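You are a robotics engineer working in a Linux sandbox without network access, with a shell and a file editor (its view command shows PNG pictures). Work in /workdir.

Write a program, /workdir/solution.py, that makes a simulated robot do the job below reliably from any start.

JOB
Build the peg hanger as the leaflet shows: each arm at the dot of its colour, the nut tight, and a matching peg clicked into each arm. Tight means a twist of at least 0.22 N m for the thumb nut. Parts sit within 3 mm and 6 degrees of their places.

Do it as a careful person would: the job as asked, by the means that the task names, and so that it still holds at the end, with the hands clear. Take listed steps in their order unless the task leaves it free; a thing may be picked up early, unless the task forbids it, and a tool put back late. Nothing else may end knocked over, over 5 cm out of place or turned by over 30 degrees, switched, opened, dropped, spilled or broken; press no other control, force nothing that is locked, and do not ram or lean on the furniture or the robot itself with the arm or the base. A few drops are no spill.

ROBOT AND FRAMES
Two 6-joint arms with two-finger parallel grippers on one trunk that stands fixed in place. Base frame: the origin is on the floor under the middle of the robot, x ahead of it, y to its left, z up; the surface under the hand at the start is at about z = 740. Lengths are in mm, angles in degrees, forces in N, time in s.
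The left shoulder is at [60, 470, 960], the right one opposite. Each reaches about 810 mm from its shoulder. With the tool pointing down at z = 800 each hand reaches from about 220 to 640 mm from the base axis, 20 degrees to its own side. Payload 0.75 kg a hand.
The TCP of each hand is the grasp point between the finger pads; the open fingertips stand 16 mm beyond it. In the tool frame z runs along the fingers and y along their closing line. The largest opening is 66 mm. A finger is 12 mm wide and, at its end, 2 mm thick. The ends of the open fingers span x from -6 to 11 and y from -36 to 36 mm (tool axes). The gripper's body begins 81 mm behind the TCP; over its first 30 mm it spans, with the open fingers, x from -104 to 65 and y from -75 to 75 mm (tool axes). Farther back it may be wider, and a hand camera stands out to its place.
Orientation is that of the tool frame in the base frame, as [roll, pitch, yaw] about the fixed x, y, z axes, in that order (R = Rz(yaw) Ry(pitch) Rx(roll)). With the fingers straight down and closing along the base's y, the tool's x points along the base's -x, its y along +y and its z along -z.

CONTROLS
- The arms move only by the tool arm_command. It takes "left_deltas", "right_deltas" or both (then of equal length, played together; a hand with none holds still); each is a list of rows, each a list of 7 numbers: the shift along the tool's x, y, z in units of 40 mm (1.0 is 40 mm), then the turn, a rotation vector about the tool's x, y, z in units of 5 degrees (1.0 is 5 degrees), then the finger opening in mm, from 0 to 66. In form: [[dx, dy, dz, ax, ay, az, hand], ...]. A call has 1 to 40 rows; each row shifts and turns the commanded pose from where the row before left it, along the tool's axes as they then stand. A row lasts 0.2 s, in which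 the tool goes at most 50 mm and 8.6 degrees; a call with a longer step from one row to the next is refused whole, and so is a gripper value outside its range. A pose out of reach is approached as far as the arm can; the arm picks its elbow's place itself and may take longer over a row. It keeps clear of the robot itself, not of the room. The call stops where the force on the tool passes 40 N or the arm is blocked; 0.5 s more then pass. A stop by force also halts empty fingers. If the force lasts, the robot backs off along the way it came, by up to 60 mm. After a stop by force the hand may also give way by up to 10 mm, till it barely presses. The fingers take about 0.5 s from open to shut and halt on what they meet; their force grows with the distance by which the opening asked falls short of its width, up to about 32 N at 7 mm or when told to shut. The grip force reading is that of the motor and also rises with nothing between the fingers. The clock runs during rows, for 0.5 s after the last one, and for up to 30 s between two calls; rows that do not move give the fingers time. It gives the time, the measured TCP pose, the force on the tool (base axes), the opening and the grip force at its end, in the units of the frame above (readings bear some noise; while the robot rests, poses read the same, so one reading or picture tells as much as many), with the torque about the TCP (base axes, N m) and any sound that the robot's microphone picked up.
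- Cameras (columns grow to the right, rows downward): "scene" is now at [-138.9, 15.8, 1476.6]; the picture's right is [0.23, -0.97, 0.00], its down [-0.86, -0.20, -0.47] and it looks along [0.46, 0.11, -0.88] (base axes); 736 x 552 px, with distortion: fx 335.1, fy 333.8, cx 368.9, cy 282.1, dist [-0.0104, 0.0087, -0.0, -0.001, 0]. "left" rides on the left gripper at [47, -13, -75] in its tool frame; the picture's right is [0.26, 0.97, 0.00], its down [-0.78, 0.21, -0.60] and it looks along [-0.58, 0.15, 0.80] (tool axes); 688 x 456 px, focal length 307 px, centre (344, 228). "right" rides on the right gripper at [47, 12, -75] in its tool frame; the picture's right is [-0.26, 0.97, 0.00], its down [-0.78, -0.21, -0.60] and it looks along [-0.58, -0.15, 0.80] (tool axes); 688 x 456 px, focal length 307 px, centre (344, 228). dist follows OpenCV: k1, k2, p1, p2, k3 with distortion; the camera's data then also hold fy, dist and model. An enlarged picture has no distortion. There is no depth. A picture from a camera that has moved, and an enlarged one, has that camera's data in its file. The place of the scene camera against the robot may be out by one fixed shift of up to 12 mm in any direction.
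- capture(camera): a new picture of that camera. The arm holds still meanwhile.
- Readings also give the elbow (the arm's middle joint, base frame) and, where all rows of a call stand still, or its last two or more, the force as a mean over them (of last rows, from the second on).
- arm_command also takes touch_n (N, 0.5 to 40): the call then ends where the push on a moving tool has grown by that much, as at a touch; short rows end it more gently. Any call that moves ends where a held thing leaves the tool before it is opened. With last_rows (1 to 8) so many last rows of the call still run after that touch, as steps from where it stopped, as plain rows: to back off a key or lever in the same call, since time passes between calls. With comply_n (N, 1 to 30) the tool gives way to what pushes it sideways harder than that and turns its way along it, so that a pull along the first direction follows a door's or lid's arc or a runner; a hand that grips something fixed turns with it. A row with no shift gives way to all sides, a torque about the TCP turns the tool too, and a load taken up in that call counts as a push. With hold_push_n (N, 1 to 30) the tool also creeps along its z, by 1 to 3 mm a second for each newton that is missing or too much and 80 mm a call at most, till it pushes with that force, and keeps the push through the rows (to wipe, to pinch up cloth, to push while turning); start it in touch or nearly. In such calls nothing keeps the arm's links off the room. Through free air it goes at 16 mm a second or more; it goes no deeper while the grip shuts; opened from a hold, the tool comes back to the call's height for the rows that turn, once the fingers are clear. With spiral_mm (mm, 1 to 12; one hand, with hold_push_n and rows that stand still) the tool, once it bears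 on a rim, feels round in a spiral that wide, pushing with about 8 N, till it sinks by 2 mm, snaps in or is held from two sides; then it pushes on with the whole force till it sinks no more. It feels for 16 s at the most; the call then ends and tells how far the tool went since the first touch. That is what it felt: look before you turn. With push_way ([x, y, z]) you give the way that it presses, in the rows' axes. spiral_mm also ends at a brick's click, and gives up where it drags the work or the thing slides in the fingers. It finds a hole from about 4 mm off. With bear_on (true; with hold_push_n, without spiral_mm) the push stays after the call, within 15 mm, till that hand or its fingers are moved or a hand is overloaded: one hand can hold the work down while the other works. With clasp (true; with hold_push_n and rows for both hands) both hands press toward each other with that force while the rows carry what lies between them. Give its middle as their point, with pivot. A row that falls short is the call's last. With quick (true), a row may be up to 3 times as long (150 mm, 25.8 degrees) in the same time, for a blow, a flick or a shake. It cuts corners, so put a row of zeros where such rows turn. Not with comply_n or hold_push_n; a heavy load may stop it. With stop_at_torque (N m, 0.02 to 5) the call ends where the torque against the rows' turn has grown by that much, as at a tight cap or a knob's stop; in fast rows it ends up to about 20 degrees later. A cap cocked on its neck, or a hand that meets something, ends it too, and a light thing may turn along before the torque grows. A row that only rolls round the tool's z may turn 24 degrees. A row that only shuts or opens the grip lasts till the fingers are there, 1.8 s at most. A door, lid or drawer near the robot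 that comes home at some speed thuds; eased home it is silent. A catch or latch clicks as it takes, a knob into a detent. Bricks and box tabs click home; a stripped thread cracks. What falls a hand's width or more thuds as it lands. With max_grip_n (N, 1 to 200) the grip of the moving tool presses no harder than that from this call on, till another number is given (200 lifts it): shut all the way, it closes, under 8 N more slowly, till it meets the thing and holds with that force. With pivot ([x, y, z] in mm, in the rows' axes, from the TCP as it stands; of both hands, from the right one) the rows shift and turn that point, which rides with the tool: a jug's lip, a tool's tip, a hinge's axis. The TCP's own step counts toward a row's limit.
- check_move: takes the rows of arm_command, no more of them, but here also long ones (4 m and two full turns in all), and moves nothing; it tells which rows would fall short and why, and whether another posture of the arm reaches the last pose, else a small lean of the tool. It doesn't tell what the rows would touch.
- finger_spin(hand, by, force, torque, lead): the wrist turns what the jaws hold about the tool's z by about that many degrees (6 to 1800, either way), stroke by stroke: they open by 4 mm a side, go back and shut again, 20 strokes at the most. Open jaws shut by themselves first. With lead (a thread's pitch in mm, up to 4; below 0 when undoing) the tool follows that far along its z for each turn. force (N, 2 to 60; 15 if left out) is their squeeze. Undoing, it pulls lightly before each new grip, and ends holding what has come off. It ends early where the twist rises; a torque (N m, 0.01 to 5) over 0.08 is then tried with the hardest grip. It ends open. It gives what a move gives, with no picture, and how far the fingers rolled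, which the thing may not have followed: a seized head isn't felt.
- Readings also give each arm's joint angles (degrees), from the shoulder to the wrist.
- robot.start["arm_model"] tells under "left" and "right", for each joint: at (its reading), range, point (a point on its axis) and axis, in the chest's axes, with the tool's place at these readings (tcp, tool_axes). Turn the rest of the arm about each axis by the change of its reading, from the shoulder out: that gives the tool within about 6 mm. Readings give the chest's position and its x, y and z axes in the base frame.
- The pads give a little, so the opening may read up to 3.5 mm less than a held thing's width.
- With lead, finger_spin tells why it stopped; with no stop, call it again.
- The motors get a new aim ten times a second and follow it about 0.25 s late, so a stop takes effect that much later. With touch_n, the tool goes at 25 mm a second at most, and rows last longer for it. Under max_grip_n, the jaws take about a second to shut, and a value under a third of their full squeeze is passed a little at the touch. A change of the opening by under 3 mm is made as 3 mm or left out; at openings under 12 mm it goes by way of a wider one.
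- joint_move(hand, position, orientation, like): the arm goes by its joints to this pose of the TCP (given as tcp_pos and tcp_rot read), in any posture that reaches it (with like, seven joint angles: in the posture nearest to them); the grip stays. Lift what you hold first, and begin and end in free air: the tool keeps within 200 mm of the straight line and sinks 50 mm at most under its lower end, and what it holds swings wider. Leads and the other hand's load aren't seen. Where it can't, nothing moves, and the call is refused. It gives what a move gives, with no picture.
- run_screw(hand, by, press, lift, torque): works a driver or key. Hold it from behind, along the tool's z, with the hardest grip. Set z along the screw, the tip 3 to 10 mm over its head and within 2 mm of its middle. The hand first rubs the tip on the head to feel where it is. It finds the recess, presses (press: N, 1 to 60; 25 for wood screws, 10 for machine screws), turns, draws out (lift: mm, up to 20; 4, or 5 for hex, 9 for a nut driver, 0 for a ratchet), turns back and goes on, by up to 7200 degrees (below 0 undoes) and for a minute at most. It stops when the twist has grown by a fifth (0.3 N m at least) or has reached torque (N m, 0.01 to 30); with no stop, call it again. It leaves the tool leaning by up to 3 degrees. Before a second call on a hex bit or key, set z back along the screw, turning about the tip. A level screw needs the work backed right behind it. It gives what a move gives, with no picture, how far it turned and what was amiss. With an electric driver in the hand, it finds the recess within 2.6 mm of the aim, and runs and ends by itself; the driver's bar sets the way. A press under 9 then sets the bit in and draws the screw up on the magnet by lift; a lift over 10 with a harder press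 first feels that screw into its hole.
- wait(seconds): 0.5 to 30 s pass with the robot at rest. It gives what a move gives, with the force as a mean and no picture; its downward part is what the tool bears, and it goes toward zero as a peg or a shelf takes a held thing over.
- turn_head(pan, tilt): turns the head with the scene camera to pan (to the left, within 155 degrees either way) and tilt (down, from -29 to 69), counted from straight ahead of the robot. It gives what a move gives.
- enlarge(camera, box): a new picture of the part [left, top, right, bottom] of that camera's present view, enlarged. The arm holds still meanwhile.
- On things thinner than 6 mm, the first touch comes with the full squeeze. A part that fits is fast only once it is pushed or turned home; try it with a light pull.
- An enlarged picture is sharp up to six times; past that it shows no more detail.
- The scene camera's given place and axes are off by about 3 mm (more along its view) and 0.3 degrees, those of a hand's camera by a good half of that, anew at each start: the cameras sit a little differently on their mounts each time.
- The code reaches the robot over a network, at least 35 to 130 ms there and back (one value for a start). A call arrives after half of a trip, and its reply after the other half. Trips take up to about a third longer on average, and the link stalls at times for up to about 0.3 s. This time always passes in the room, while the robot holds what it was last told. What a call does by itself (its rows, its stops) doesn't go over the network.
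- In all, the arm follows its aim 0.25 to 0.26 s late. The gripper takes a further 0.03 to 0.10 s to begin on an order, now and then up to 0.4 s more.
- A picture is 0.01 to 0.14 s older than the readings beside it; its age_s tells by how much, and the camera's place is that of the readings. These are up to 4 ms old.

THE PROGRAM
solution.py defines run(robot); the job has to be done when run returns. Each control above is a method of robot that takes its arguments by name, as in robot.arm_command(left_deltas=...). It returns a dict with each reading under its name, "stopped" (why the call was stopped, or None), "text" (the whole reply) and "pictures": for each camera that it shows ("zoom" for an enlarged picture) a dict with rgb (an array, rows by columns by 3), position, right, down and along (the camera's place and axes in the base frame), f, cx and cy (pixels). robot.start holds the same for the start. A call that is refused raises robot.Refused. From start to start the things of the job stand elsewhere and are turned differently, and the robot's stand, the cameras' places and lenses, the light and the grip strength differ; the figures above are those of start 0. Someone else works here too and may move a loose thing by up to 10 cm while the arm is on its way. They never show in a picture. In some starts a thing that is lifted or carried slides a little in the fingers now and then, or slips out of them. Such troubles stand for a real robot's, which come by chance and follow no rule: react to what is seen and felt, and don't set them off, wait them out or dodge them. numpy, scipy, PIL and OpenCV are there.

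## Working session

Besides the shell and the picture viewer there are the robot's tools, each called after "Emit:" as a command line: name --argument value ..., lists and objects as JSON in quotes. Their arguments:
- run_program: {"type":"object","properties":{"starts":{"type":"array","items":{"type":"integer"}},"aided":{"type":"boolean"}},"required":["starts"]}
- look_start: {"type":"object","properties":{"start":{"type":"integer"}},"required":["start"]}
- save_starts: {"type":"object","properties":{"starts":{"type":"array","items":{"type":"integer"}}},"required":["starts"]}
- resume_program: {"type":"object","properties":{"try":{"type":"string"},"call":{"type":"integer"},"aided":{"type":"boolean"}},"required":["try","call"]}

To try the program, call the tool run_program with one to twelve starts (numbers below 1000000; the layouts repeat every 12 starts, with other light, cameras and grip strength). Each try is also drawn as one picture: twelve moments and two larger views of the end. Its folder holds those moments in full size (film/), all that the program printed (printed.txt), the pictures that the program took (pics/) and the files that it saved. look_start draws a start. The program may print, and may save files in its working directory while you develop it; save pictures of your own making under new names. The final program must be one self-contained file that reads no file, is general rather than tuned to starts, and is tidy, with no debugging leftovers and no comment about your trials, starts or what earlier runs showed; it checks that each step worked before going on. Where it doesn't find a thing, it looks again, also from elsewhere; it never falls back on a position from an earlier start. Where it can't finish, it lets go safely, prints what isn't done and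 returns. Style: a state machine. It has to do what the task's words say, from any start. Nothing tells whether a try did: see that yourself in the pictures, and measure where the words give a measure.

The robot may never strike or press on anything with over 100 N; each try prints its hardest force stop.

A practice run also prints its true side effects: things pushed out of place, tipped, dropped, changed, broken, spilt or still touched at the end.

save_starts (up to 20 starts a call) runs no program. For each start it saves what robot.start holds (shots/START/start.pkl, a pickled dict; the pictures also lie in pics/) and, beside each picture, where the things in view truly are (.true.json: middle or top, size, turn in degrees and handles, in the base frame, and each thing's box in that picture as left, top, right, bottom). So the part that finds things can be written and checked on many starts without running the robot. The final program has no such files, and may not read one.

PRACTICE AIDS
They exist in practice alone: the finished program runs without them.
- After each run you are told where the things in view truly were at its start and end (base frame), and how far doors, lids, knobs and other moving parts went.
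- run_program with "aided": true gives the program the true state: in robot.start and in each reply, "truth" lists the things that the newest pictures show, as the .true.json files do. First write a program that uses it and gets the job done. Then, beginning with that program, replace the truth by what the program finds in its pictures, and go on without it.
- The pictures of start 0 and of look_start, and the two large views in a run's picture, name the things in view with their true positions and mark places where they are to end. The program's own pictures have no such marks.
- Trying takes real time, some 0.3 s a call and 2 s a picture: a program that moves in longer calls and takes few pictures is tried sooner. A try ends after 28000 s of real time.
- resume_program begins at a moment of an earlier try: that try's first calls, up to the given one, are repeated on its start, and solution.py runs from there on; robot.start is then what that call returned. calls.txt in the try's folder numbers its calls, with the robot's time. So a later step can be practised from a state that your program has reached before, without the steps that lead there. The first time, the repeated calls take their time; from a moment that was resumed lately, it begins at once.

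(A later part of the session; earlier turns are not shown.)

```bash
cd /workdir; ls; ls dev src runs; cat src/00_head.py; cat src/10_vision.py
```

```text
__pycache__
dev
m1.png
m2.png
m3.png
m_scene.png
pics
runs
shots
solution.py
src
start0
dev:
ba0.py
base0.py
cal_arm.py
cal_hub.py
cal_hub2.py
cal_peg.py
col0.py
common.py
crop.py
e1.py
e2.py
e3.py
e4.py
fr0.py
mk.sh
mont.py
sx0.pkl

runs:
002_start0
003_start0
004_start0
005_start0
006_start0
006_start3
006_start9

src:
00_head.py
10_vision.py
20_parts.py
"""Build the peg hanger with two soft arms, guided by model-based vision."""
import itertools

import cv2
import numpy as np
from scipy.spatial import ConvexHull
from scipy.spatial.transform import Rotation


# ---------------------------------------------------------------- rigid motions (mm, degrees)

def sin(angle):
    return np.sin(np.radians(angle))


def cos(angle):
    return np.cos(np.radians(angle))


def wrap(angle):
    return (angle + 180) % 360 - 180


def bearing(v):
    return np.degrees(np.arctan2(v[1], v[0]))


def norm(v):
    return float(np.linalg.norm(v))


def unit(v):
    return np.asarray(v, float) / np.maximum(np.linalg.norm(v, axis=-1, keepdims=True), 1e-9)


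def angle_between(a, b):
    return np.degrees(np.arccos(np.clip(unit(a) @ unit(b), -1, 1)))


def rot(vector):
    return cv2.Rodrigues(np.radians(np.asarray(vector, float)))[0]


def unrot(matrix):
    return np.degrees(Rotation.from_matrix(matrix).as_rotvec())


def rot_y(angle):
    return rot([0, angle, 0])


def rot_z(angle):
    return rot([0, 0, angle])


def pose(rotation=None, position=(0, 0, 0)):
    frame = np.eye(4)
    if rotation is not None:
        frame[:3, :3] = rotation
    frame[:3, 3] = position
    return frame


def inverse(frame):
    return pose(frame[:3, :3].T, -frame[:3, :3].T @ frame[:3, 3])


def apply(frame, points):
    return np.asarray(points, float) @ frame[:3, :3].T + frame[:3, 3]


def shifted(frame, shift):
    return pose(frame[:3, :3], frame[:3, 3] + shift)


def raised(frame, height):
    return shifted(frame, (0, 0, height))


def twist(frame):
    """Shift and rotation vector of a small motion."""
    return np.r_[frame[:3, 3], unrot(frame[:3, :3])]


def untwist(vector):
    return pose(rot(vector[3:]), vector[:3])


def heading(frame):
    return bearing(frame[:3, 0])


def lean_of(frame):
    return angle_between(frame[:3, 2], UP)


def upright(yaw, position):
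    return pose(rot_z(yaw), position)


def turn_onto(a, b):
    """The smallest rotation that takes direction a to direction b."""
    return rot(unit(np.cross(a, b)) * angle_between(a, b))


UP = np.array([0.0, 0.0, 1.0])


# ---------------------------------------------------------------- pictures

def ramp(value, low, high):
    return np.clip((value - low) / (high - low), 0, 1)


def colour_map(rgb, colour):
    """How surely each pixel has the named colour, from 0 to 1."""
    hsv = cv2.cvtColor(rgb, cv2.COLOR_RGB2HSV)
    hue, saturation, value = hsv[..., 0], hsv[..., 1], hsv[..., 2]
    low, high, least = HUES[colour]
    off_centre = np.abs(wrap(hue - (low + high) / 2)) - (high - low) / 2
    if colour == "yellow":
        saturation = saturation * np.minimum(hue, 60) / 60
    return ramp(off_centre, 3, -3) * ramp(saturation, least - 0.05, least + 0.05) * ramp(saturation * value, 10, 18)


HUES = {"red": (-18, 15, 0.33), "yellow": (39, 72, 0.345), "green": (82, 162, 0.26),
        "teal": (166, 198, 0.33), "blue": (202, 242, 0.32)}


class View:
    """A picture with its pinhole camera; `frame` is the camera's pose in the base frame."""

    def __init__(self, picture):
        self.rgb = cv2.GaussianBlur(picture["rgb"].astype(np.float32), (0, 0), 0.7)
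        self.height, self.width = self.rgb.shape[:2]
        self.focal = np.array([picture["f"], picture.get("fy", picture["f"])], float)
        self.centre = np.array([picture["cx"], picture["cy"]], float) - 0.5
        axes = np.column_stack([picture["right"], picture["down"], picture["along"]])
        self.frame = pose(Rotation.from_matrix(axes).as_matrix(), picture["position"])
        self.maps = {}

    def map(self, colour):
        if colour not in self.maps:
            self.maps[colour] = colour_map(self.rgb, colour).astype(np.float32)
        return self.maps[colour]

    def pixels(self, points):
        local = apply(inverse(self.frame), points)
        return self.centre + self.focal * local[..., :2] / np.maximum(local[..., 2:], 1)

    def rays(self, pixels):
        flat = (np.asarray(pixels, float) - self.centre) / self.focal
        return np.concatenate([flat, np.ones_like(flat[..., :1])], -1) @ self.frame[:3, :3].T

    def on_plane(self, pixels, height):
        rays = self.rays(pixels)
        return self.eye + rays * (height - self.eye[2]) / np.minimum(rays[..., 2:], -1e-3)

    def inside(self, pixels, border=3):
        return np.all((pixels > border) & (pixels < np.array([self.width, self.height]) - 1 - border), -1)

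    def scale(self, point):
        """Pixels per millimetre at a point."""
        return self.focal[0] / max((point - self.eye) @ self.frame[:3, 2], 20)

    @property
    def eye(self):
        return self.frame[:3, 3]


def sample(image, pixels):
    pixels = pixels.astype(np.float32)
    return cv2.remap(image, pixels[..., 0], pixels[..., 1], cv2.INTER_LINEAR, borderMode=cv2.BORDER_REPLICATE)


# ---------------------------------------------------------------- shapes

class Solid:
    """A convex body, with points along its edges."""

    def __init__(self, corners, spacing=1.5):
        self.corners = np.asarray(corners, float)
        hull = ConvexHull(self.corners)
        self.planes = np.unique(hull.equations.round(5), axis=0)
        self.middle = self.corners.mean(0)
        self.radius = np.linalg.norm(self.corners - self.middle, axis=1).max()
        rows = []
        for face, (triangle, others) in enumerate(zip(hull.simplices, hull.neighbors)):
            for skipped, other in enumerate(others):
                first, second = hull.equations[face, :3], hull.equations[other, :3]
                if other > face and first @ second < 0.9999:
                    a, b = self.corners[np.delete(triangle, skipped)]
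                    count = max(1, round(norm(b - a) / spacing))
                    rows += [[a + (b - a) * (i + 0.5) / count, unit(b - a), first, second] for i in range(count)]
        self.edges = np.array(rows)

    def entry(self, eye, points):
        """Where each ray from the eye through a point enters the body (1 = at the point, inf = never)."""
        slopes = (points - eye) @ self.planes[:, :3].T
        slopes = np.where(np.abs(slopes) < 1e-9, 1e-9, slopes)
        crossings = -(self.planes[:, :3] @ eye + self.planes[:, 3]) / slopes
        enter = np.where(slopes < 0, crossings, -np.inf).max(1)
        leave = np.where(slopes > 0, crossings, np.inf).min(1)
        return np.where((enter < leave) & (leave > 0), enter, np.inf)

    def distance(self, points):
        """A lower bound of each point's distance from the body; negative inside."""
        return (points @ self.planes[:, :3].T + self.planes[:, 3]).max(-1)


def circle(radius, height, centre=(0, 0), count=24):
    angles = np.arange(count) * 360 / count
    return np.column_stack([centre[0] + radius * cos(angles), centre[1] + radius * sin(angles), np.full(count, height)])


def lathe(profile, centre=(0, 0), count=24):
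    """A round body through the given (radius, height) pairs."""
    return Solid(np.vstack([circle(radius, height, centre, count) for radius, height in profile]))


def box(xs, ys, zs, bevel=0.0):
    corners = np.array(list(itertools.product(xs, ys, zs)), float)
    inward = np.sign(corners.mean(0) - corners) * bevel
    return Solid(np.vstack([corners + inward * keep for keep in ([0, 1, 1], [1, 0, 1], [1, 1, 0])]))


class Mark:
    """A closed level outline on a shape: a patch of a colour, or (colour None) any step in brightness."""

    def __init__(self, points, colour):
        self.points, self.colour = points, colour
        self.tangents = unit(np.roll(points, -1, 0) - np.roll(points, 1, 0))
        self.outward = np.cross(self.tangents, UP)


class Shape:
    """Convex bodies of one colour (None: their outline is not looked for) and the marks on them."""

    def __init__(self, solids, colour=None, marks=()):
        self.solids, self.colour, self.marks = solids, colour, list(marks)
        self.corners = np.vstack([solid.corners for solid in solids])

    def hides(self, eye, points, depth=1.0):
        hidden = np.zeros(len(points), bool)
        for solid in self.solids:
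            hidden |= solid.entry(eye, points) < depth
        return hidden

    def outlines(self, eye):
        """The visible outlines, each as points, tangents, outward directions and the colour inside."""
        found = []
        if self.colour:
            edges = np.vstack([solid.edges for solid in self.solids])
            sight = edges[:, 0] - eye
            edges = edges[(edges[:, 2] * sight).sum(1) * (edges[:, 3] * sight).sum(1) < 0]
            outward = unit(np.cross(edges[:, 1], edges[:, 0] - eye))
            outward *= np.sign((outward * (edges[:, 2] + edges[:, 3])).sum(1))[:, None]
            free = ~(self.hides(eye, edges[:, 0] + 0.15 * outward, 1e9) | self.hides(eye, edges[:, 0] + 0.7 * outward, 1e9))
            found.append((edges[free, 0], edges[free, 1], outward[free], self.colour))
        for mark in self.marks:
            if eye[2] > mark.points[0, 2]:
                free = ~self.hides(eye, mark.points + 0.4 * mark.outward + 0.15 * UP)
                found.append((mark.points[free], mark.tangents[free], mark.outward[free], mark.colour))
        return found


def covered(view, points, blockers):
    """Which base-frame points lie behind one of the (shape, pose) pairs."""
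    hidden = np.zeros(len(points), bool)
    for shape, frame in blockers:
        into = inverse(frame)
        hidden |= shape.hides(apply(into, view.eye), apply(into, points))
    return hidden


# ---------------------------------------------------------------- fitting a shape to a picture

def find_edges(view, pixels, normals, colour, reach):
    """Search along each normal for the edge; returns its offset in pixels and whether there was one."""
    half = 4
    steps = np.arange(-reach - half, reach + half + 1)
    track = pixels[:, None] + normals[:, None] * steps[None, :, None]
    rgb = sample(view.rgb, track)
    middle = np.arange(half, len(steps) - half)
    if colour:
        value = sample(view.map(colour), track)
        strength = sum(value[:, middle - k] - value[:, middle + k] for k in (1, 2, 3)) / 3
    else:
        grey = np.log(rgb.sum(-1) + 40)
        strength = np.minimum(np.abs(sum(grey[:, middle - k] - grey[:, middle + k] for k in (1, 2))) * 2.5, 1.5)
    best = np.argmax(strength * (1 - 0.4 * np.abs(steps[middle]) / reach), 1)
    rows = np.arange(len(pixels))
    found = strength[rows, best] > (0.55 if colour else 0.3)
    at = middle[best]
    for _ in range(2):
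        window = rgb[rows[:, None], at[:, None] + np.arange(-3, 4)]
        contrast = window[:, 0] - window[:, -1]
        share = ((window - window[:, -1:]) * contrast[:, None]).sum(-1) / np.maximum((contrast ** 2).sum(-1), 1)[:, None]
        offset = steps[at] - 3.5 + np.clip(share, -0.2, 1.2).sum(1)
        at = np.clip(np.round(offset - steps[0]).astype(int), 3, len(steps) - 4)
    return offset, found & view.inside(pixels + normals * offset[:, None])


def visible_outlines(view, shape, frame, blockers):
    """The outlines that the picture should show: points, their pixels, the pixel normals and the colour."""
    for points, tangents, outward, colour in shape.outlines(apply(inverse(frame), view.eye)):
        placed = apply(frame, points)
        pixels = view.pixels(placed)
        keep = view.inside(pixels, 5) & ((placed - view.eye) @ view.frame[:3, 2] > 10)
        keep &= ~covered(view, placed, blockers)
        if keep.any():
            points, pixels = points[keep], pixels[keep]
            along = unit(view.pixels(apply(frame, points + 0.1 * tangents[keep])) - pixels)
            normals = np.column_stack([along[:, 1], -along[:, 0]])
            outer = view.pixels(apply(frame, points + 0.1 * outward[keep])) - pixels
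            yield points, pixels, normals * np.sign((normals * outer).sum(1))[:, None], colour


class Fit:
    """A fitted pose, the share of the expected outline that agrees with it, and its covariance."""

    def __init__(self, frame, share=0.0, count=0, covariance=None):
        self.frame, self.share, self.count, self.covariance = frame, share, count, covariance

    def good(self, share=0.6, count=25):
        return self.share >= share and self.count >= count


def fit_shape(view, shape, start, prior, spread, blockers=(), reaches=(3.0, 1.5, 0.8, 0.5)):
    """Refine a pose until the shape's outlines lie on the picture's edges.

    `spread` is the uncertainty of the prior pose, as six sigmas or a covariance in the shape's axes;
    `reaches` are the search distances of the rounds in millimetres.
    """
    spread = np.asarray(spread, float)
    stiffness = np.linalg.inv(spread) if spread.ndim == 2 else np.diag(spread ** -2.0)
    frame, fit = start, Fit(start)
    scale = view.scale(apply(start, shape.corners.mean(0)))
    noise = 0.35 + 0.05 * scale
    for reach in reaches:
        reach = int(np.clip(reach * scale, 3, 45))
        points, targets, normals, expected = [], [], [], 0
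        for local, pixels, normal, colour in visible_outlines(view, shape, frame, blockers):
            offset, found = find_edges(view, pixels, normal, colour, reach)
            points.append(local[found])
            targets.append((pixels + normal * offset[:, None])[found])
            normals.append(normal[found])
            expected += len(local)
        if sum(map(len, points)) < 8:
            return Fit(start)
        points, targets, normals = np.vstack(points), np.vstack(targets), np.vstack(normals)

        def misses(candidate):
            return ((view.pixels(apply(candidate, points)) - targets) * normals).sum(1)

        independent = min(1.0, 30 / len(points))
        for width in np.geomspace(max(reach / 2, noise), max(reach / 8, noise), 5):
            miss = misses(frame)
            slopes = np.column_stack([(misses(frame @ untwist(step)) - miss) * 100 for step in np.eye(6) * 0.01])
            weights = independent / noise ** 2 / (1 + (miss / (1.5 * width)) ** 2) ** 2
            information = slopes.T @ (slopes * weights[:, None]) + stiffness
            pull = slopes.T @ (weights * miss) + stiffness @ twist(inverse(prior) @ frame)
            frame = frame @ untwist(-np.linalg.solve(information, pull))
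        agreeing = int((np.abs(misses(frame)) < 2 * noise + 0.1 * scale).sum())
        fit = Fit(frame, agreeing / expected, agreeing, np.linalg.inv(information))
    return fit


def paint(view, shape, frame, size, zoom):
    """Masks, by colour, of what the shape should show in the picture scaled by `zoom`."""
    masks = {}

    def fill(colour, points, value):
        local = apply(inverse(view.frame) @ frame, points)
        if local[:, 2].min() > 3:
            hull = cv2.convexHull((view.pixels(apply(frame, points)) * zoom * 16).round().astype(np.int32))
            cv2.fillConvexPoly(masks.setdefault(colour, np.zeros(size, np.float32)), hull, value, shift=4)

    for mark in shape.marks:
        if mark.colour:
            fill(mark.colour, mark.points, 1)
    if not masks:
        for solid in shape.solids:
            fill(shape.colour, solid.corners, 1)
    return masks


def slide_search(view, items, angle, blockers=()):
    """The turn about the camera, of at most `angle`, that best lays the (shape, pose) pairs on their colours."""
    middle = np.mean([apply(frame, shape.corners.mean(0)) for shape, frame in items], 0)
    zoom = min(1.0, 1.6 / view.scale(middle))
    size = (round(view.height * zoom), round(view.width * zoom))
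    radius = int(min(view.focal[0] * np.tan(np.radians(angle)) * zoom, max(size) / 2)) + 1
    seen = np.ones(size, np.float32)
    for shape, frame in blockers:
        for solid in shape.solids:
            for mask in paint(view, Shape([solid]), frame, size, zoom).values():
                seen *= 1 - mask
    steps = np.arange(-radius, radius + 1)
    score, area = np.zeros((len(steps), len(steps)), np.float32), 1.0
    for shape, frame in items:
        for colour, mask in paint(view, shape, frame, size, zoom).items():
            template = 1.5 * mask - 0.5 * cv2.dilate(mask, np.ones((7, 7)))
            evidence = (cv2.resize(view.map(colour), size[::-1], interpolation=cv2.INTER_AREA) - 0.35) * seen
            score += cv2.matchTemplate(np.pad(evidence, radius), template, cv2.TM_CCORR)
            area += (mask * seen).sum()
    score = score / area - 0.1 * (steps[:, None] ** 2 + steps[None] ** 2) / radius ** 2
    shift = (np.array(cv2.minMaxLoc(score)[3]) - radius) / zoom
    pixel = view.pixels(middle)
    turn = turn_onto(view.rays(pixel), view.rays(pixel + shift))
    return pose(turn, view.eye - turn @ view.eye)
```

```bash
cd /workdir; cat src/20_parts.py; cat dev/base0.py; cat dev/e4.py; cat dev/mk.sh; cat dev/common.py
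```

```text
# ---------------------------------------------------------------- the parts, each in its own frame

TABLE = 740.0
COLOURS = ("green", "red", "blue", "yellow")

# The hub's origin is the middle of its top face; slot k points 45 k degrees from its x.
HUB_TOP = 831.0
DOT_CIRCLE, DOT_RADIUS = 16.8, 4.65
STUD_TOP = 28.0
SLOT_FLOOR = -14.0


def hub_shape(colours):
    core = Solid(apply(upright(22.5, (0, 0, 0)), np.vstack([circle(25.9, z, count=8) for z in (SLOT_FLOOR, -0.3)])))
    stud = lathe([(5.0, 0), (5.0, STUD_TOP)], count=12)
    dots = [Mark(circle(DOT_RADIUS, 0, DOT_CIRCLE * np.array([cos(45 * k), sin(45 * k)]), 16), colour)
            for k, colour in enumerate(colours)]
    return Shape([core, stud], None, dots)

import numpy as np, cv2, pickle, time
from scipy.spatial.transform import Rotation as Rot
def rpy(a): return Rot.from_euler('xyz', a, degrees=True).as_matrix()
def rv(v): return Rot.from_rotvec(np.radians(v)).as_matrix()
def logr(R): return np.degrees(Rot.from_matrix(R).as_rotvec())
def pose(R, p):
    T = np.eye(4); T[:3,:3] = R; T[:3,3] = p; return T
def inv(T): return pose(T[:3,:3].T, -T[:3,:3].T @ T[:3,3])
def Rz(a): return rv([0,0,a])
def Ry(a): return rv([0,a,0])
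def Rx(a): return rv([a,0,0])
DOWN = np.diag([-1.,1,-1])
def tool(yaw, tilt=0, spin=0):
    # tool leaning so that the fingers point towards azimuth yaw
    return Rz(yaw) @ Ry(-tilt) @ DOWN @ Rz(spin)
SH = {'left': np.array([60,470,960.]), 'right': np.array([60,-470,960.])}
def fk(side, q):
    s = -1 if side=='left' else 1
    R = Rz(s*q[0])
    e = SH[side] + R @ Ry(q[1]) @ np.array([60,0,300.])
    R = R @ Ry(q[1]+q[3])
    w = e + R @ np.array([0,0,300.])
    R = R @ Rz(s*q[4]) @ Ry(q[5]) @ Rz(s*q[6])
    return pose(R, w + R @ np.array([0,0,199.7]))
LOG = []
class Hand:
    def __init__(s, robot, side):
        s.r, s.side = robot, side
        s.take(robot.start); s.cmd = s.T.copy(); s.grip = robot.start[side+'_grip_width']
    def take(s, rep):
        s.rep = rep
        s.T = pose(rpy(rep[s.side+'_tcp_rot']), rep[s.side+'_tcp_pos'])
        s.q = np.array(rep[s.side+'_joint angles'])
    def rows(s, goal, step=30, turn=7, n=None):
        d = np.linalg.norm(goal[:3,3]-s.cmd[:3,3]); w = logr(s.cmd[:3,:3].T @ goal[:3,:3])
        n = n or max(1, int(np.ceil(max(d/step, np.linalg.norm(w)/turn))))
        R = s.cmd[:3,:3]; dp = (goal[:3,3]-s.cmd[:3,3])/n; out=[]
        for i in range(n):
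            out.append([*(R.T @ dp/40), *(w/n/5), s.grip]); R = R @ rv(w/n)
        return [[float(x) for x in r] for r in out]
    def go(s, goal, step=30, turn=7, n=None, still=0, tag='', **kw):
        rows = s.rows(goal, step, turn, n) + [[0,0,0,0,0,0,float(s.grip)]]*still
        for i in range(0, len(rows), 40):
            rep = s.r.arm_command(**{s.side+'_deltas': rows[i:i+40]}, **kw)
        s.cmd = goal.copy(); s.take(rep)
        LOG.append(dict(kind='move', side=s.side, tag=tag, cmd=s.cmd.copy(), T=s.T.copy(), q=s.q.copy(), rep={k:v for k,v in rep.items() if k!='pictures'}))
        print(tag, s.side, 't', rep['time_s'], 'cmd', s.cmd[:3,3].round(1), 'err', (s.T[:3,3]-s.cmd[:3,3]).round(1), 'rot', logr(s.T[:3,:3] @ s.cmd[:3,:3].T).round(1), 'F', rep[s.side+'_ft_force'], 'w', rep[s.side+'_grip_width'], rep['stopped'], list(rep['pictures']) if 'pictures' in rep else None)
        return rep
def shot(robot, cam, name, box=None, hand=None):
    rep = robot.capture(camera=cam) if box is None else robot.enlarge(camera=cam, box=[float(b) for b in box])
    p = rep['pictures'][cam if box is None else 'zoom']
    LOG.append(dict(kind='pic', name=name, cam=cam, box=box, pic={k:v for k,v in p.items() if k!='rgb'}, T=None if hand is None else hand.T.copy(), q=None if hand is None else hand.q.copy(), truth=rep.get('truth')))
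    cv2.imwrite(name+'.png', p['rgb'][:,:,::-1])
    return p
def proj(p, X):
    d = np.asarray(X, float) - p['position']
    z = d @ p['along']
    return np.stack([p['cx'] + p['f']*(d @ p['right'])/z, p['cy'] + p.get('fy',p['f'])*(d @ p['down'])/z], -1)
def back(p, u, v, z):
    d = p['along'] + p['right']*(u-p['cx'])/p['f'] + p['down']*(v-p['cy'])/p.get('fy',p['f'])
    return p['position'] + d*(z-p['position'][2])/d[2]
def dump(): pickle.dump(LOG, open('log.pkl','wb'))
L1=np.hypot(60,300); A1=np.degrees(np.arctan2(60,300))
def ik(side, T, near=None):
    s = -1 if side=='left' else 1
    w = T[:3,3] - T[:3,2]*199.7 - SH[side]
    az = np.degrees(np.arctan2(w[1], w[0])); r = np.hypot(w[0], w[1]); d = np.hypot(r, w[2])
    c = (d*d - L1*L1 - 9e4)/(2*L1*300)
    if abs(c) > 1: return None
    bend = np.degrees(np.arccos(c))
    up = np.degrees(np.arctan2(r, w[2]) - np.arctan2(300*np.sin(np.radians(bend)), L1+300*c))
    q2, q4 = up - A1, bend + A1
    M = (Rz(az) @ Ry(q2+q4)).T @ T[:3,:3]
    b = np.degrees(np.arccos(np.clip(M[2,2],-1,1)))
    a = np.degrees(np.arctan2(M[1,2], M[0,2])); g = np.degrees(np.arctan2(M[2,1], -M[2,0]))
    wrap = lambda x: (x+180)%360-180
    sols = [np.array([s*az,q2,0,q4,s*a,b,s*g]), np.array([s*az,q2,0,q4,s*wrap(a+180),-b,s*wrap(g+180)])]
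    if near is None: return min(sols, key=lambda q: abs(q[4]))
    return min(sols, key=lambda q: np.abs(q-near).sum())
def rows_of(Ts, T0, grip):
    out=[]
    for T in Ts:
        D = inv(T0) @ T; T0 = T
        out.append([float(x) for x in (*(D[:3,3]/40), *(logr(D[:3,:3])/5), grip)])
    return out
def play(H, Ts, tag='', quiet=False, **kw):
    rows = rows_of(Ts, H.cmd, H.grip)
    for i in range(0, len(rows), 40):
        rep = H.r.arm_command(**{H.side+'_deltas': rows[i:i+40]}, **kw)
    H.cmd = Ts[-1].copy(); H.take(rep)
    LOG.append(dict(kind='move', side=H.side, tag=tag, cmd=H.cmd.copy(), T=H.T.copy(), q=H.q.copy(), rep={k:v for k,v in rep.items() if k!='pictures'}))
    if not quiet: print(tag, H.side, 't', rep['time_s'], 'cmd', H.cmd[:3,3].round(1), 'err', (H.T[:3,3]-H.cmd[:3,3]).round(1), 'rot', logr(H.T[:3,:3] @ H.cmd[:3,:3].T).round(1), 'F', rep[H.side+'_ft_force'], 'w', rep[H.side+'_grip_width'], rep['stopped'], 'q', H.q)
    return rep
def jgo(H, goal, still=1, tag='', speed=1., **kw):
    q0 = ik(H.side, H.cmd, H.q); q1 = goal if goal.ndim==1 else ik(H.side, goal)
    n = 1
    while True:
        Ts = [fk(H.side, q0+(q1-q0)*(i/n)) for i in range(n+1)]
        if all(np.linalg.norm(b[:3,3]-a[:3,3])<35*speed and np.linalg.norm(logr(a[:3,:3].T@b[:3,:3]))<8*speed for a,b in zip(Ts,Ts[1:])): break
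        n += 1
    return play(H, Ts[1:]+[Ts[-1]]*still, tag, **kw)
def azim(side, X): return np.degrees(np.arctan2(X[1]-SH[side][1], X[0]-60))
def azim(side, X): return bearing(np.asarray(X)-SH[side])
def View_(robot,cam,name,box=None,hand=None):
    return View(shot(robot,cam,name,box,hand))
def around(v, X, r):
    u=v.pixels(X); h=max(r*v.scale(X), v.height/12.); w=h*v.width/v.height
    w=min(w,v.width/2); h=min(h,v.height/2)
    c=np.clip(u,[w,h],[v.width-w,v.height-h]); return [c[0]-w,c[1]-h,c[0]+w,c[1]+h]
def plan_view(view,z,xs,ys,step):
    X,Y=np.meshgrid(np.arange(*xs,step),np.arange(*ys,step),indexing='ij'); P=np.stack([X,Y,0*X+z],-1)
    return sample(view.rgb,view.pixels(P)),P
def find_stand(view):
    im,P=plan_view(view,820,(200,900),(-500,500),4.)
    hsv=cv2.cvtColor(im,cv2.COLOR_RGB2HSV); wood=((hsv[...,0]>18)&(hsv[...,0]<55)&(hsv[...,1]>.22)).astype(np.float32)
    r=np.hypot(*np.mgrid[-38:39,-38:39])*4
    k=((r>60)&(r<122))*1.-((r>135)&(r<150))*1.-(r<38)*2.
    s=cv2.filter2D(wood,-1,k.astype(np.float32)); return P[np.unravel_index(s.argmax(),s.shape)]
def find_dots(view):
    dots=[]
    for c in COLOURS:
        n,lab,st,ce=cv2.connectedComponentsWithStats((view.map(c)>.5).astype(np.uint8))
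        for i in range(1,n):
            X=view.on_plane(ce[i],HUB_TOP); a=st[i,4]/view.scale(X)**2/abs(unit(X-view.eye)[2])
            if 35<a<100: dots.append((c,X))
    P=np.array([d[1] for d in dots]); best=None
    for a,b in itertools.permutations(P,2):
        F=upright(bearing(a-b),(a+b)/2); d=np.linalg.norm(apply(F,circle(DOT_CIRCLE,0,count=8))[:,None]-P,axis=2)
        e=np.minimum(d.min(1),4).sum()
        if best is None or e<best[0]: best=(e,F,d)
    F=best[1]; F=upright((heading(F)+22.5)%45-22.5,F[:3,3]); d=np.linalg.norm(apply(F,circle(DOT_CIRCLE,0,count=8))[:,None]-P,axis=2)
    cols=[dots[r.argmin()][0] if r.min()<4 else None for r in d]
    return F,[c or cols[k-4] for k,c in enumerate(cols)]
CAMOFF = {'left': np.array([47,-13,-75.]), 'right': np.array([47,12,-75.])}
def run(robot):
    L, R = Hand(robot,'left'), Hand(robot,'right')
    try:
        park={'left':pose(tool(45,0,0),[320,730,1050]),'right':pose(tool(-45,0,0),[320,-730,1050])}
        for H in (L,R): jgo(H,park[H.side],speed=1.05)
        robot.turn_head(pan=0,tilt=48)
        s=View_(robot,'scene','s_full'); X=find_stand(s)
        v=View_(robot,'scene','s_hub',around(s,X,50)); HUB,cols=find_dots(v); sh=hub_shape(cols)
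        f=fit_shape(v,sh,HUB,HUB,[15,15,15,.5,.5,5]); HUB=f.frame; print('hub',HUB[:3,3].round(1),heading(HUB).round(1),lean_of(HUB),cols,f.share)
        LOG.append(dict(kind='hub',F=HUB,cols=cols))
        View_(robot,'scene','s_leaf',around(s,X+[230,0,60],150))
        rng=np.random.default_rng(1)
        for H in (L,R):
            X=HUB[:3,3]; az=azim(H.side,X); E=[np.eye(4)]
            def see(name,full=False):
                if full:
                    v=View_(robot,H.side,name+'_f',hand=H); G=slide_search(v,[(sh,HUB)],10)@HUB
                    E[0]=fit_shape(v,sh,G,G,[15,15,15,4,4,4]).frame; E[1:]=[v,inverse(H.T)@v.frame]
                v=E[1]; v.frame=H.T@E[2]
                z=View_(robot,H.side,name,around(v,E[0][:3,3],34),hand=H); G=slide_search(z,[(sh,E[0])],3)@E[0]
                f=fit_shape(z,sh,G,G,[15,15,15,4,4,4]); E[0]=f.frame
                LOG.append(dict(kind='see',name=name,side=H.side,F=f.frame,share=f.share,T=H.T.copy(),q=H.q.copy(),cmd=H.cmd.copy(),cam=z.frame,cov=f.covariance))
                print('   see',name,round(f.share,2),twist(inverse(HUB)@f.frame).round(2))
            jgo(H,pose(tool(az,35,0),X+[0,0,140]-80*np.array([cos(az),sin(az),0])))
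            for i,(da,tilt,spin,dist) in enumerate([(0,40,0,170),(25,45,0,170),(-25,45,0,170),(0,25,0,260),(0,55,0,190),(0,40,50,170),(0,40,100,190),(0,40,150,230),(0,40,-50,170),(0,40,-100,190),(20,45,-150,260),(0,40,0,150)]):
                for dt in range(0,25,3):
                    Rm=tool(az+da,tilt+dt,spin); d=unit([-0.33, 0.08 if H.side=='left' else -0.08, 0.94])
                    T=pose(Rm,X-Rm@(CAMOFF[H.side]+d*dist)); q=ik(H.side,T)
                    if q is not None and q[1]<66 and q[3]>22: break
                else: print('skip',i); continue
                if T[2,3]<885: T[2,3]=885; q=ik(H.side,T)
                if q is None: continue
                jgo(H,T,still=2,tag='p%d'%i); see('%s_p%d'%(H.side,i),True)
            q0=ik(H.side,H.cmd)
            for j,amp in [(0,1.),(1,1.2),(3,1.2),(4,3),(5,2),(6,3)]:
                for k,u in enumerate([-1,-.5,0,.25,.5,.75,1,.75,.5,.25,0,-.25,-.5,0]):
                    q=q0.copy(); q[j]+=u*amp
                    play(H,[fk(H.side,q)]*2,'j%d'%j,quiet=True)
                    if k in(0,2,6,10) and j in (0,4,6): see('%s_j%d_%d'%(H.side,j,k))
            jgo(H,pose(tool(az,35,0),X+[0,0,140]-80*np.array([cos(az),sin(az),0])))
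            jgo(H,park[H.side])
    finally:
        dump()
#!/bin/sh
cd /workdir; (cat dev/base0.py; cat src/[012]*.py; cat dev/$1) > solution.py; python3 -m py_compile solution.py
import glob, pickle, os, sys, json
_src = ''.join(open(f).read() for f in sorted(glob.glob('/workdir/src/[0-9]*.py')))
open('/tmp/_all.py','w').write(_src)
exec(compile(_src, '/tmp/_all.py', 'exec'))
np.set_printoptions(precision=2, suppress=True, linewidth=170)
def runlog(n):
    d = glob.glob('/workdir/runs/%03d_*'%n)[0] if isinstance(n,int) else n
    return d, pickle.load(open(d+'/log.pkl','rb'))
def getview(n, name):
    d, L = runlog(n)
    l = [l for l in L if l['kind']=='pic' and l['name']==name][0]
    v = View(dict(l['pic'], rgb=cv2.imread(f'{d}/{name}.png')[:,:,::-1].copy())); v.log = l
    return v
def overlay(view, items, blockers=(), s=1, edges=False):
    im = cv2.resize(view.rgb.astype(np.uint8)[:,:,::-1].copy(), None, fx=s, fy=s, interpolation=cv2.INTER_CUBIC)
    for shape, frame in items:
        if edges or (not shape.colour and not shape.marks):
            E = np.vstack([so.edges for so in shape.solids]); eye = apply(inverse(frame), view.eye)
            sight = unit(eye-E[:,0]); ok = ~shape.hides(eye, E[:,0]+0.3*unit(E[:,2]+E[:,3]))
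            ok &= (apply(frame,E[:,0])-view.eye)@view.frame[:3,2]>5
            for p in view.pixels(apply(frame,E[ok,0])):
                if np.abs(p).max()<5000: cv2.circle(im, tuple(int(x) for x in ((p+.5)*s-.5)*16), 12, (0,0,255), -1, cv2.LINE_AA, 4)
        for pts, px, n, c in visible_outlines(view, shape, frame, blockers):
            for p in px: cv2.circle(im, tuple(int(x) for x in ((p+.5)*s-.5)*16), 14, (255,0,255), -1, cv2.LINE_AA, 4)
    return im
def sheet(ims, cols, out='/workdir/m1.png', sc=1):
    h=max(i.shape[0] for i in ims); w=max(i.shape[1] for i in ims)
    W=np.zeros((h*((len(ims)+cols-1)//cols), w*cols,3),np.uint8)
    for k,i in enumerate(ims): W[(k//cols)*h:(k//cols)*h+i.shape[0],(k%cols)*w:(k%cols)*w+i.shape[1]]=i
    cv2.imwrite(out, cv2.resize(W,None,fx=sc,fy=sc,interpolation=cv2.INTER_AREA))
from scipy.optimize import least_squares
from scipy.spatial import cKDTree
def calibrate(make, p, keys, obs, rounds=3, reach=5, prior=None):
    """obs: list of [view, frame, blockers]; frames are refined in place"""
    for it in range(rounds):
        sh=make(p); data=[]
        for v,F,bl in obs:
            pts=[]
            for _,px,n,c in visible_outlines(v,sh,F,bl):
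                o,ok=find_edges(v,px,n,c,reach); pts.append(np.c_[(px+n*o[:,None]),n*4][ok])
            data.append(np.vstack(pts))
        cache={}
        def one(sh,i,d):
            v,F,bl=obs[i]; F=F@untwist(d)
            M=np.vstack([np.c_[px,n*4] for _,px,n,c in visible_outlines(v,sh,F,[])])
            j=cKDTree(M).query(data[i])[1]
            return ((data[i][:,:2]-M[j,:2])*M[j,2:]/4).sum(1)
        x=np.array([p[k] for k in keys]); D=np.zeros((len(obs),6))
        for gn in range(2):
            sh=make(dict(p,**dict(zip(keys,x)))); r0=[one(sh,i,D[i]) for i in range(len(obs))]; r=np.concatenate(r0)
            J=np.zeros((len(r),len(keys)+6*len(obs)))
            for a,k in enumerate(keys):
                x2=x.copy(); x2[a]+=.05; s2=make(dict(p,**dict(zip(keys,x2))))
                J[:,a]=(np.concatenate([one(s2,i,D[i]) for i in range(len(obs))])-r)/.05
            o=0
            for i in range(len(obs)):
                for a in range(6):
                    d=D[i].copy(); d[a]+=.03; J[o:o+len(r0[i]),len(keys)+6*i+a]=(one(sh,i,d)-r0[i])/.03
                o+=len(r0[i])
            w=1/(1+(r/1.0)**2); w[np.abs(J).max(1)>40]=0
            A=J.T@(J*w[:,None])+np.eye(J.shape[1])*2; s=-np.linalg.solve(A,J.T@(w*r))
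            x+=s[:len(keys)]; D+=s[len(keys):].reshape(-1,6)
        p.update(zip(keys,x))
        for i in range(len(obs)): obs[i][1]=obs[i][1]@untwist(D[i])
        print('rms',np.sqrt(np.median(r**2)).round(2),{k:round(float(p[k]),2) for k in keys})
    print('sd',np.sqrt(np.diag(np.linalg.inv(A)))[:len(keys)]*.5)
def silhouette(v,sh,F,s=1):
    im=np.zeros((int(v.height*s),int(v.width*s)),np.uint8)
    for so in sh.solids:
        cv2.fillConvexPoly(im,cv2.convexHull((v.pixels(apply(F,so.corners))*s).round().astype(np.int32)),1)
    return im
def coarse(v,sh,F,R=80):
    m=silhouette(v,sh,F).astype(np.float32); t=cv2.copyMakeBorder(v.map(sh.colour)*2-1,R,R,R,R,cv2.BORDER_CONSTANT,value=0)
    c=cv2.matchTemplate(t,m,cv2.TM_CCORR); s=np.array(cv2.minMaxLoc(c)[3])-R
    c=v.pixels(apply(F,sh.corners.mean(0))); return pose(None,v.eye)@pose(turn_onto(v.rays(c),v.rays(c+s)))@pose(None,-v.eye)@F
```

View /workdir/start0/pics/000_scene.png

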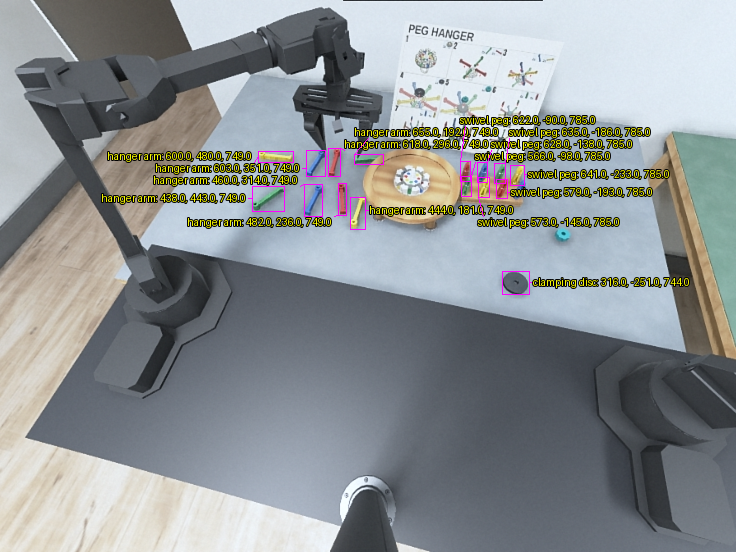

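```bash
cd /workdir; ls runs/006_start0 runs/006_start9 runs/005_start0 runs/004_start0 runs/003_start0 runs/002_start0| head -230 | tr '\n' ' '; cat dev/cal_arm.py dev/cal_peg.py dev/mont.py
```

```text
runs/002_start0: calls.txt film film.png pics printed.txt solution.py z_arms.png z_disc.png z_hub.png z_hub2.png z_leaf.png z_leafa.png z_leafb.png z_leafc.png z_leafd.png z_pegs.png  runs/003_start0: a_f.png a_s.png b_f.png b_s.png c_f.png c_s.png calls.txt d_f.png f_f.png f_s.png film film.png g_f.png grip0.png h_f.png log.pkl pics printed.txt solution.py  runs/004_start0: arm1_f.png arm1_z.png arm2_f.png arm2_z.png arm3_f.png arm3_z.png calls.txt disc1_f.png disc1_z.png disc2_f.png disc2_z.png film film.png hub1_f.png hub1_z.png hub2_f.png hub2_z.png hub3_f.png hub3_z.png hub4_f.png hub4_z.png hub5_f.png hub5_z.png hub6_f.png hub6_z.png log.pkl nut1_f.png nut1_z.png nut2_f.png nut2_z.png peg1_f.png peg1_z.png peg2_f.png peg2_z.png peg3_f.png peg3_z.png pics printed.txt s_full.png s_hub.png s_l1.png s_l2.png s_l4.png s_l6.png s_l8.png s_stand.png solution.py  runs/005_start0: arm1_f.png arm1_z.png arm2_f.png arm2_z.png arm3_f.png arm3_z.png arm4_f.png arm4_z.png calls.txt film film.png h1.png h2.png log.pkl pics printed.txt s0.png s1.png s2.png s_end.png s_in_12.png s_in_6.png s_side_15.png s_turn.png s_up_15.png s_up_30.png solution.py  runs/006_start0: calls.txt film film.png left_j0_0.png left_j0_10.png left_j0_2.png left_j0_6.png left_j4_0.png left_j4_10.png left_j4_2.png left_j4_6.png left_j6_0.png left_j6_10.png left_j6_2.png left_j6_6.png left_p0.png left_p0_f.png left_p1.png left_p10.png left_p10_f.png left_p11.png left_p11_f.png left_p1_f.png left_p2.png left_p2_f.png left_p3.png left_p3_f.png left_p4.png left_p4_f.png left_p5.png left_p5_f.png left_p6.png left_p6_f.png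 left_p7.png left_p7_f.png left_p8.png left_p8_f.png left_p9.png left_p9_f.png log.pkl pics printed.txt right_j0_0.png right_j0_10.png right_j0_2.png right_j0_6.png right_j4_0.png right_j4_10.png right_j4_2.png right_j4_6.png right_j6_0.png right_j6_10.png right_j6_2.png right_j6_6.png right_p0.png right_p0_f.png right_p1.png right_p10.png right_p10_f.png right_p11.png right_p11_f.png right_p1_f.png right_p2.png right_p2_f.png right_p3.png right_p3_f.png right_p4.png right_p4_f.png right_p5.png right_p5_f.png right_p6.png right_p6_f.png right_p7.png right_p7_f.png right_p8.png right_p8_f.png right_p9.png right_p9_f.png s_full.png s_hub.png s_leaf.png solution.py  runs/006_start9: calls.txt film film.png left_j0_0.png left_j0_10.png left_j0_2.png left_j0_6.png left_j4_0.png left_j4_10.png left_j4_2.png left_j4_6.png left_j6_0.png left_j6_10.png left_j6_2.png left_j6_6.png left_p0.png left_p0_f.png left_p1.png left_p10.png left_p10_f.png left_p11.png left_p11_f.png left_p1_f.png left_p2.png left_p2_f.png left_p3.png left_p3_f.png left_p4.png from common import *
def arm(p,c='blue'):
    # origin: middle of the socket's top; x from the T-head to the socket
    x0=-101+p['R']; b=p['bev']
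    return Shape([box((x0,x0+p['tt']),(-p['tw'],p['tw']),(-p['H'],p['h']-p['H']),b),box((x0+1,-p['R']+2),(-p['w'],p['w']),(-p['H'],p['h']-p['H']),b),
      lathe([(p['R']-b,-p['H']),(p['R'],b-p['H']),(p['R'],-p['rb']),(p['R']-p['rb'],0)],count=32)],c,[Mark(circle(p['hole'],-p['hd'],count=16),None)] if p['hole'] else [])
p=dict(R=9.5,tt=6,tw=8.5,H=18,h=14,w=5,bev=.4,rb=.6,hole=0,hd=1.5)
if __name__=='__main__':
    F0=upright(-4,[460+41*cos(-4),314+41*sin(-4),758]); obs=[]; sh=arm(p)
    for n in ['arm1_z','arm2_z','arm3_z','arm4_z']:
        v=getview(5,n); G=coarse(v,sh,F0); f=fit_shape(v,sh,G,G,[10,10,10,3,3,3],reaches=(4,2,1,.5)); print(f.share,twist(inverse(F0)@f.frame)); obs.append([v,f.frame,[]])
    calibrate(arm,p,['R','tt','tw','H','h','w'],obs)
    for v,F,_ in obs: print(twist(inverse(F0)@F))
    sheet([overlay(v,[(arm(dict(p,hole=3.5)),F)]) for v,F,_ in obs],2)
    from cal_hub import hubshape,findhub,H,p as hp
    hp['dr']=4.6; obs=[[v,findhub(v,hubshape(hp),H).frame,[]] for v in [getview(4,n) for n in ['hub1_z','hub2_z','hub3_z','hub4_z','s_hub']]]
    calibrate(hubshape,hp,['dr'],obs,2)
    for v,F,_ in obs: print(twist(inverse(H)@F))
from common import *
def peg(p,c='red'):
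    # origin: under the collar; x across the jaws, y through the flat faces
    prof=[(p['a0'],p['ch']-.5),(p['a1'],p['z1']),(p['a2'],60)]
    b=.4
    body=Solid([(sx*(a-bx),sy*(p['t']-by),z-(bz if z==60 else 0)) for a,z in prof for sx in(1,-1) for sy in(1,-1) for bx,by,bz in[(b,0,b),(0,b,b),(b,b,0)]])
    return Shape([body,lathe([(p['R'],0),(p['R'],p['ch']-.8),(p['R']-.8,p['ch'])])],c)
p=dict(a0=6.3,a1=6.3,z1=48,a2=2.8,t=5.3,R=7.3,ch=4)
def nut(p):
    sol=[lathe([(p['r0'],-p['h']),(p['r0'],0)],count=32)]+[lathe([(p['rl'],-p['h']),(p['rl'],0)],((p['R']-p['rl'])*cos(a),(p['R']-p['rl'])*sin(a)),16) for a in range(0,360,45)]
    return Shape(sol,'teal',[Mark(circle(p['hole'],0,count=16),None)])
if __name__=='__main__':
    obs=[]; sh=peg(p); ims=[]
    F0=upright(-82,[579,-193,760])
    for n,R in [('peg1_z',40),('peg2_z',40),('peg3_z',30)]:
        v=getview(4,n); G=coarse(v,sh,F0,R); f=fit_shape(v,sh,G,G,[10,10,10,3,3,3],reaches=(4,2,1,.5)); print(f.share,twist(inverse(F0)@f.frame)); obs.append([v,f.frame,[]])
    calibrate(peg,p,list(p),obs)
    for v,F,_ in obs: print(twist(inverse(F0)@F))
    ims+=[overlay(v,[(peg(p),F)]) for v,F,_ in obs]
    q=dict(r0=15.5,h=16,rl=5,R=17.3,hole=5.3); sh=nut(q); obs=[]
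    F0=upright(0,[497,-374,756])
    for n in['nut1_z','nut2_z']:
        v=getview(4,n); best=None
        for a in range(0,45,9):
            G=coarse(v,sh,F0@upright(a,[0,0,0]),120); f=fit_shape(v,sh,G,G,[10,10,3,2,2,5],reaches=(4,2,1,.5))
            if best is None or f.share>best.share: best=f
        print(best.share,twist(inverse(F0)@best.frame)); obs.append([v,best.frame,[]])
    calibrate(nut,q,['r0','h','rl','hole'],obs)
    for v,F,_ in obs: print(twist(inverse(F0)@F),v.eye)
    ims+=[overlay(v,[(nut(q),F)]) for v,F,_ in obs]
    from cal_hub import hubshape,findhub,H,p as hp
    from cal_hub2 import rect
    hp['dr']=4.65; v=getview(4,'hub4_z'); F=findhub(v,hubshape(hp),H).frame
    ims.append(rect(v,F,0,5,50,-15,15,15,90))
    sheet(ims,2)
import sys
from PIL import Image, ImageDraw
# usage: mont.py out cols scale files...
out, cols, sc = sys.argv[1], int(sys.argv[2]), float(sys.argv[3])
ims=[(f,Image.open(f).convert('RGB')) for f in sys.argv[4:]]
w=int(max(i.size[0] for _,i in ims)*sc); h=int(max(i.size[1] for _,i in ims)*sc)
rows=(len(ims)+cols-1)//cols
W=Image.new('RGB',(w*cols,h*rows)); d=ImageDraw.Draw(W)
for k,(f,i) in enumerate(ims):
    W.paste(i.resize((int(i.size[0]*sc),int(i.size[1]*sc)),Image.LANCZOS),((k%cols)*w,(k//cols)*h)); d.text(((k%cols)*w+3,(k//cols)*h+3),f.split('/')[-1],fill=(255,0,255))
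W.save(out)
```

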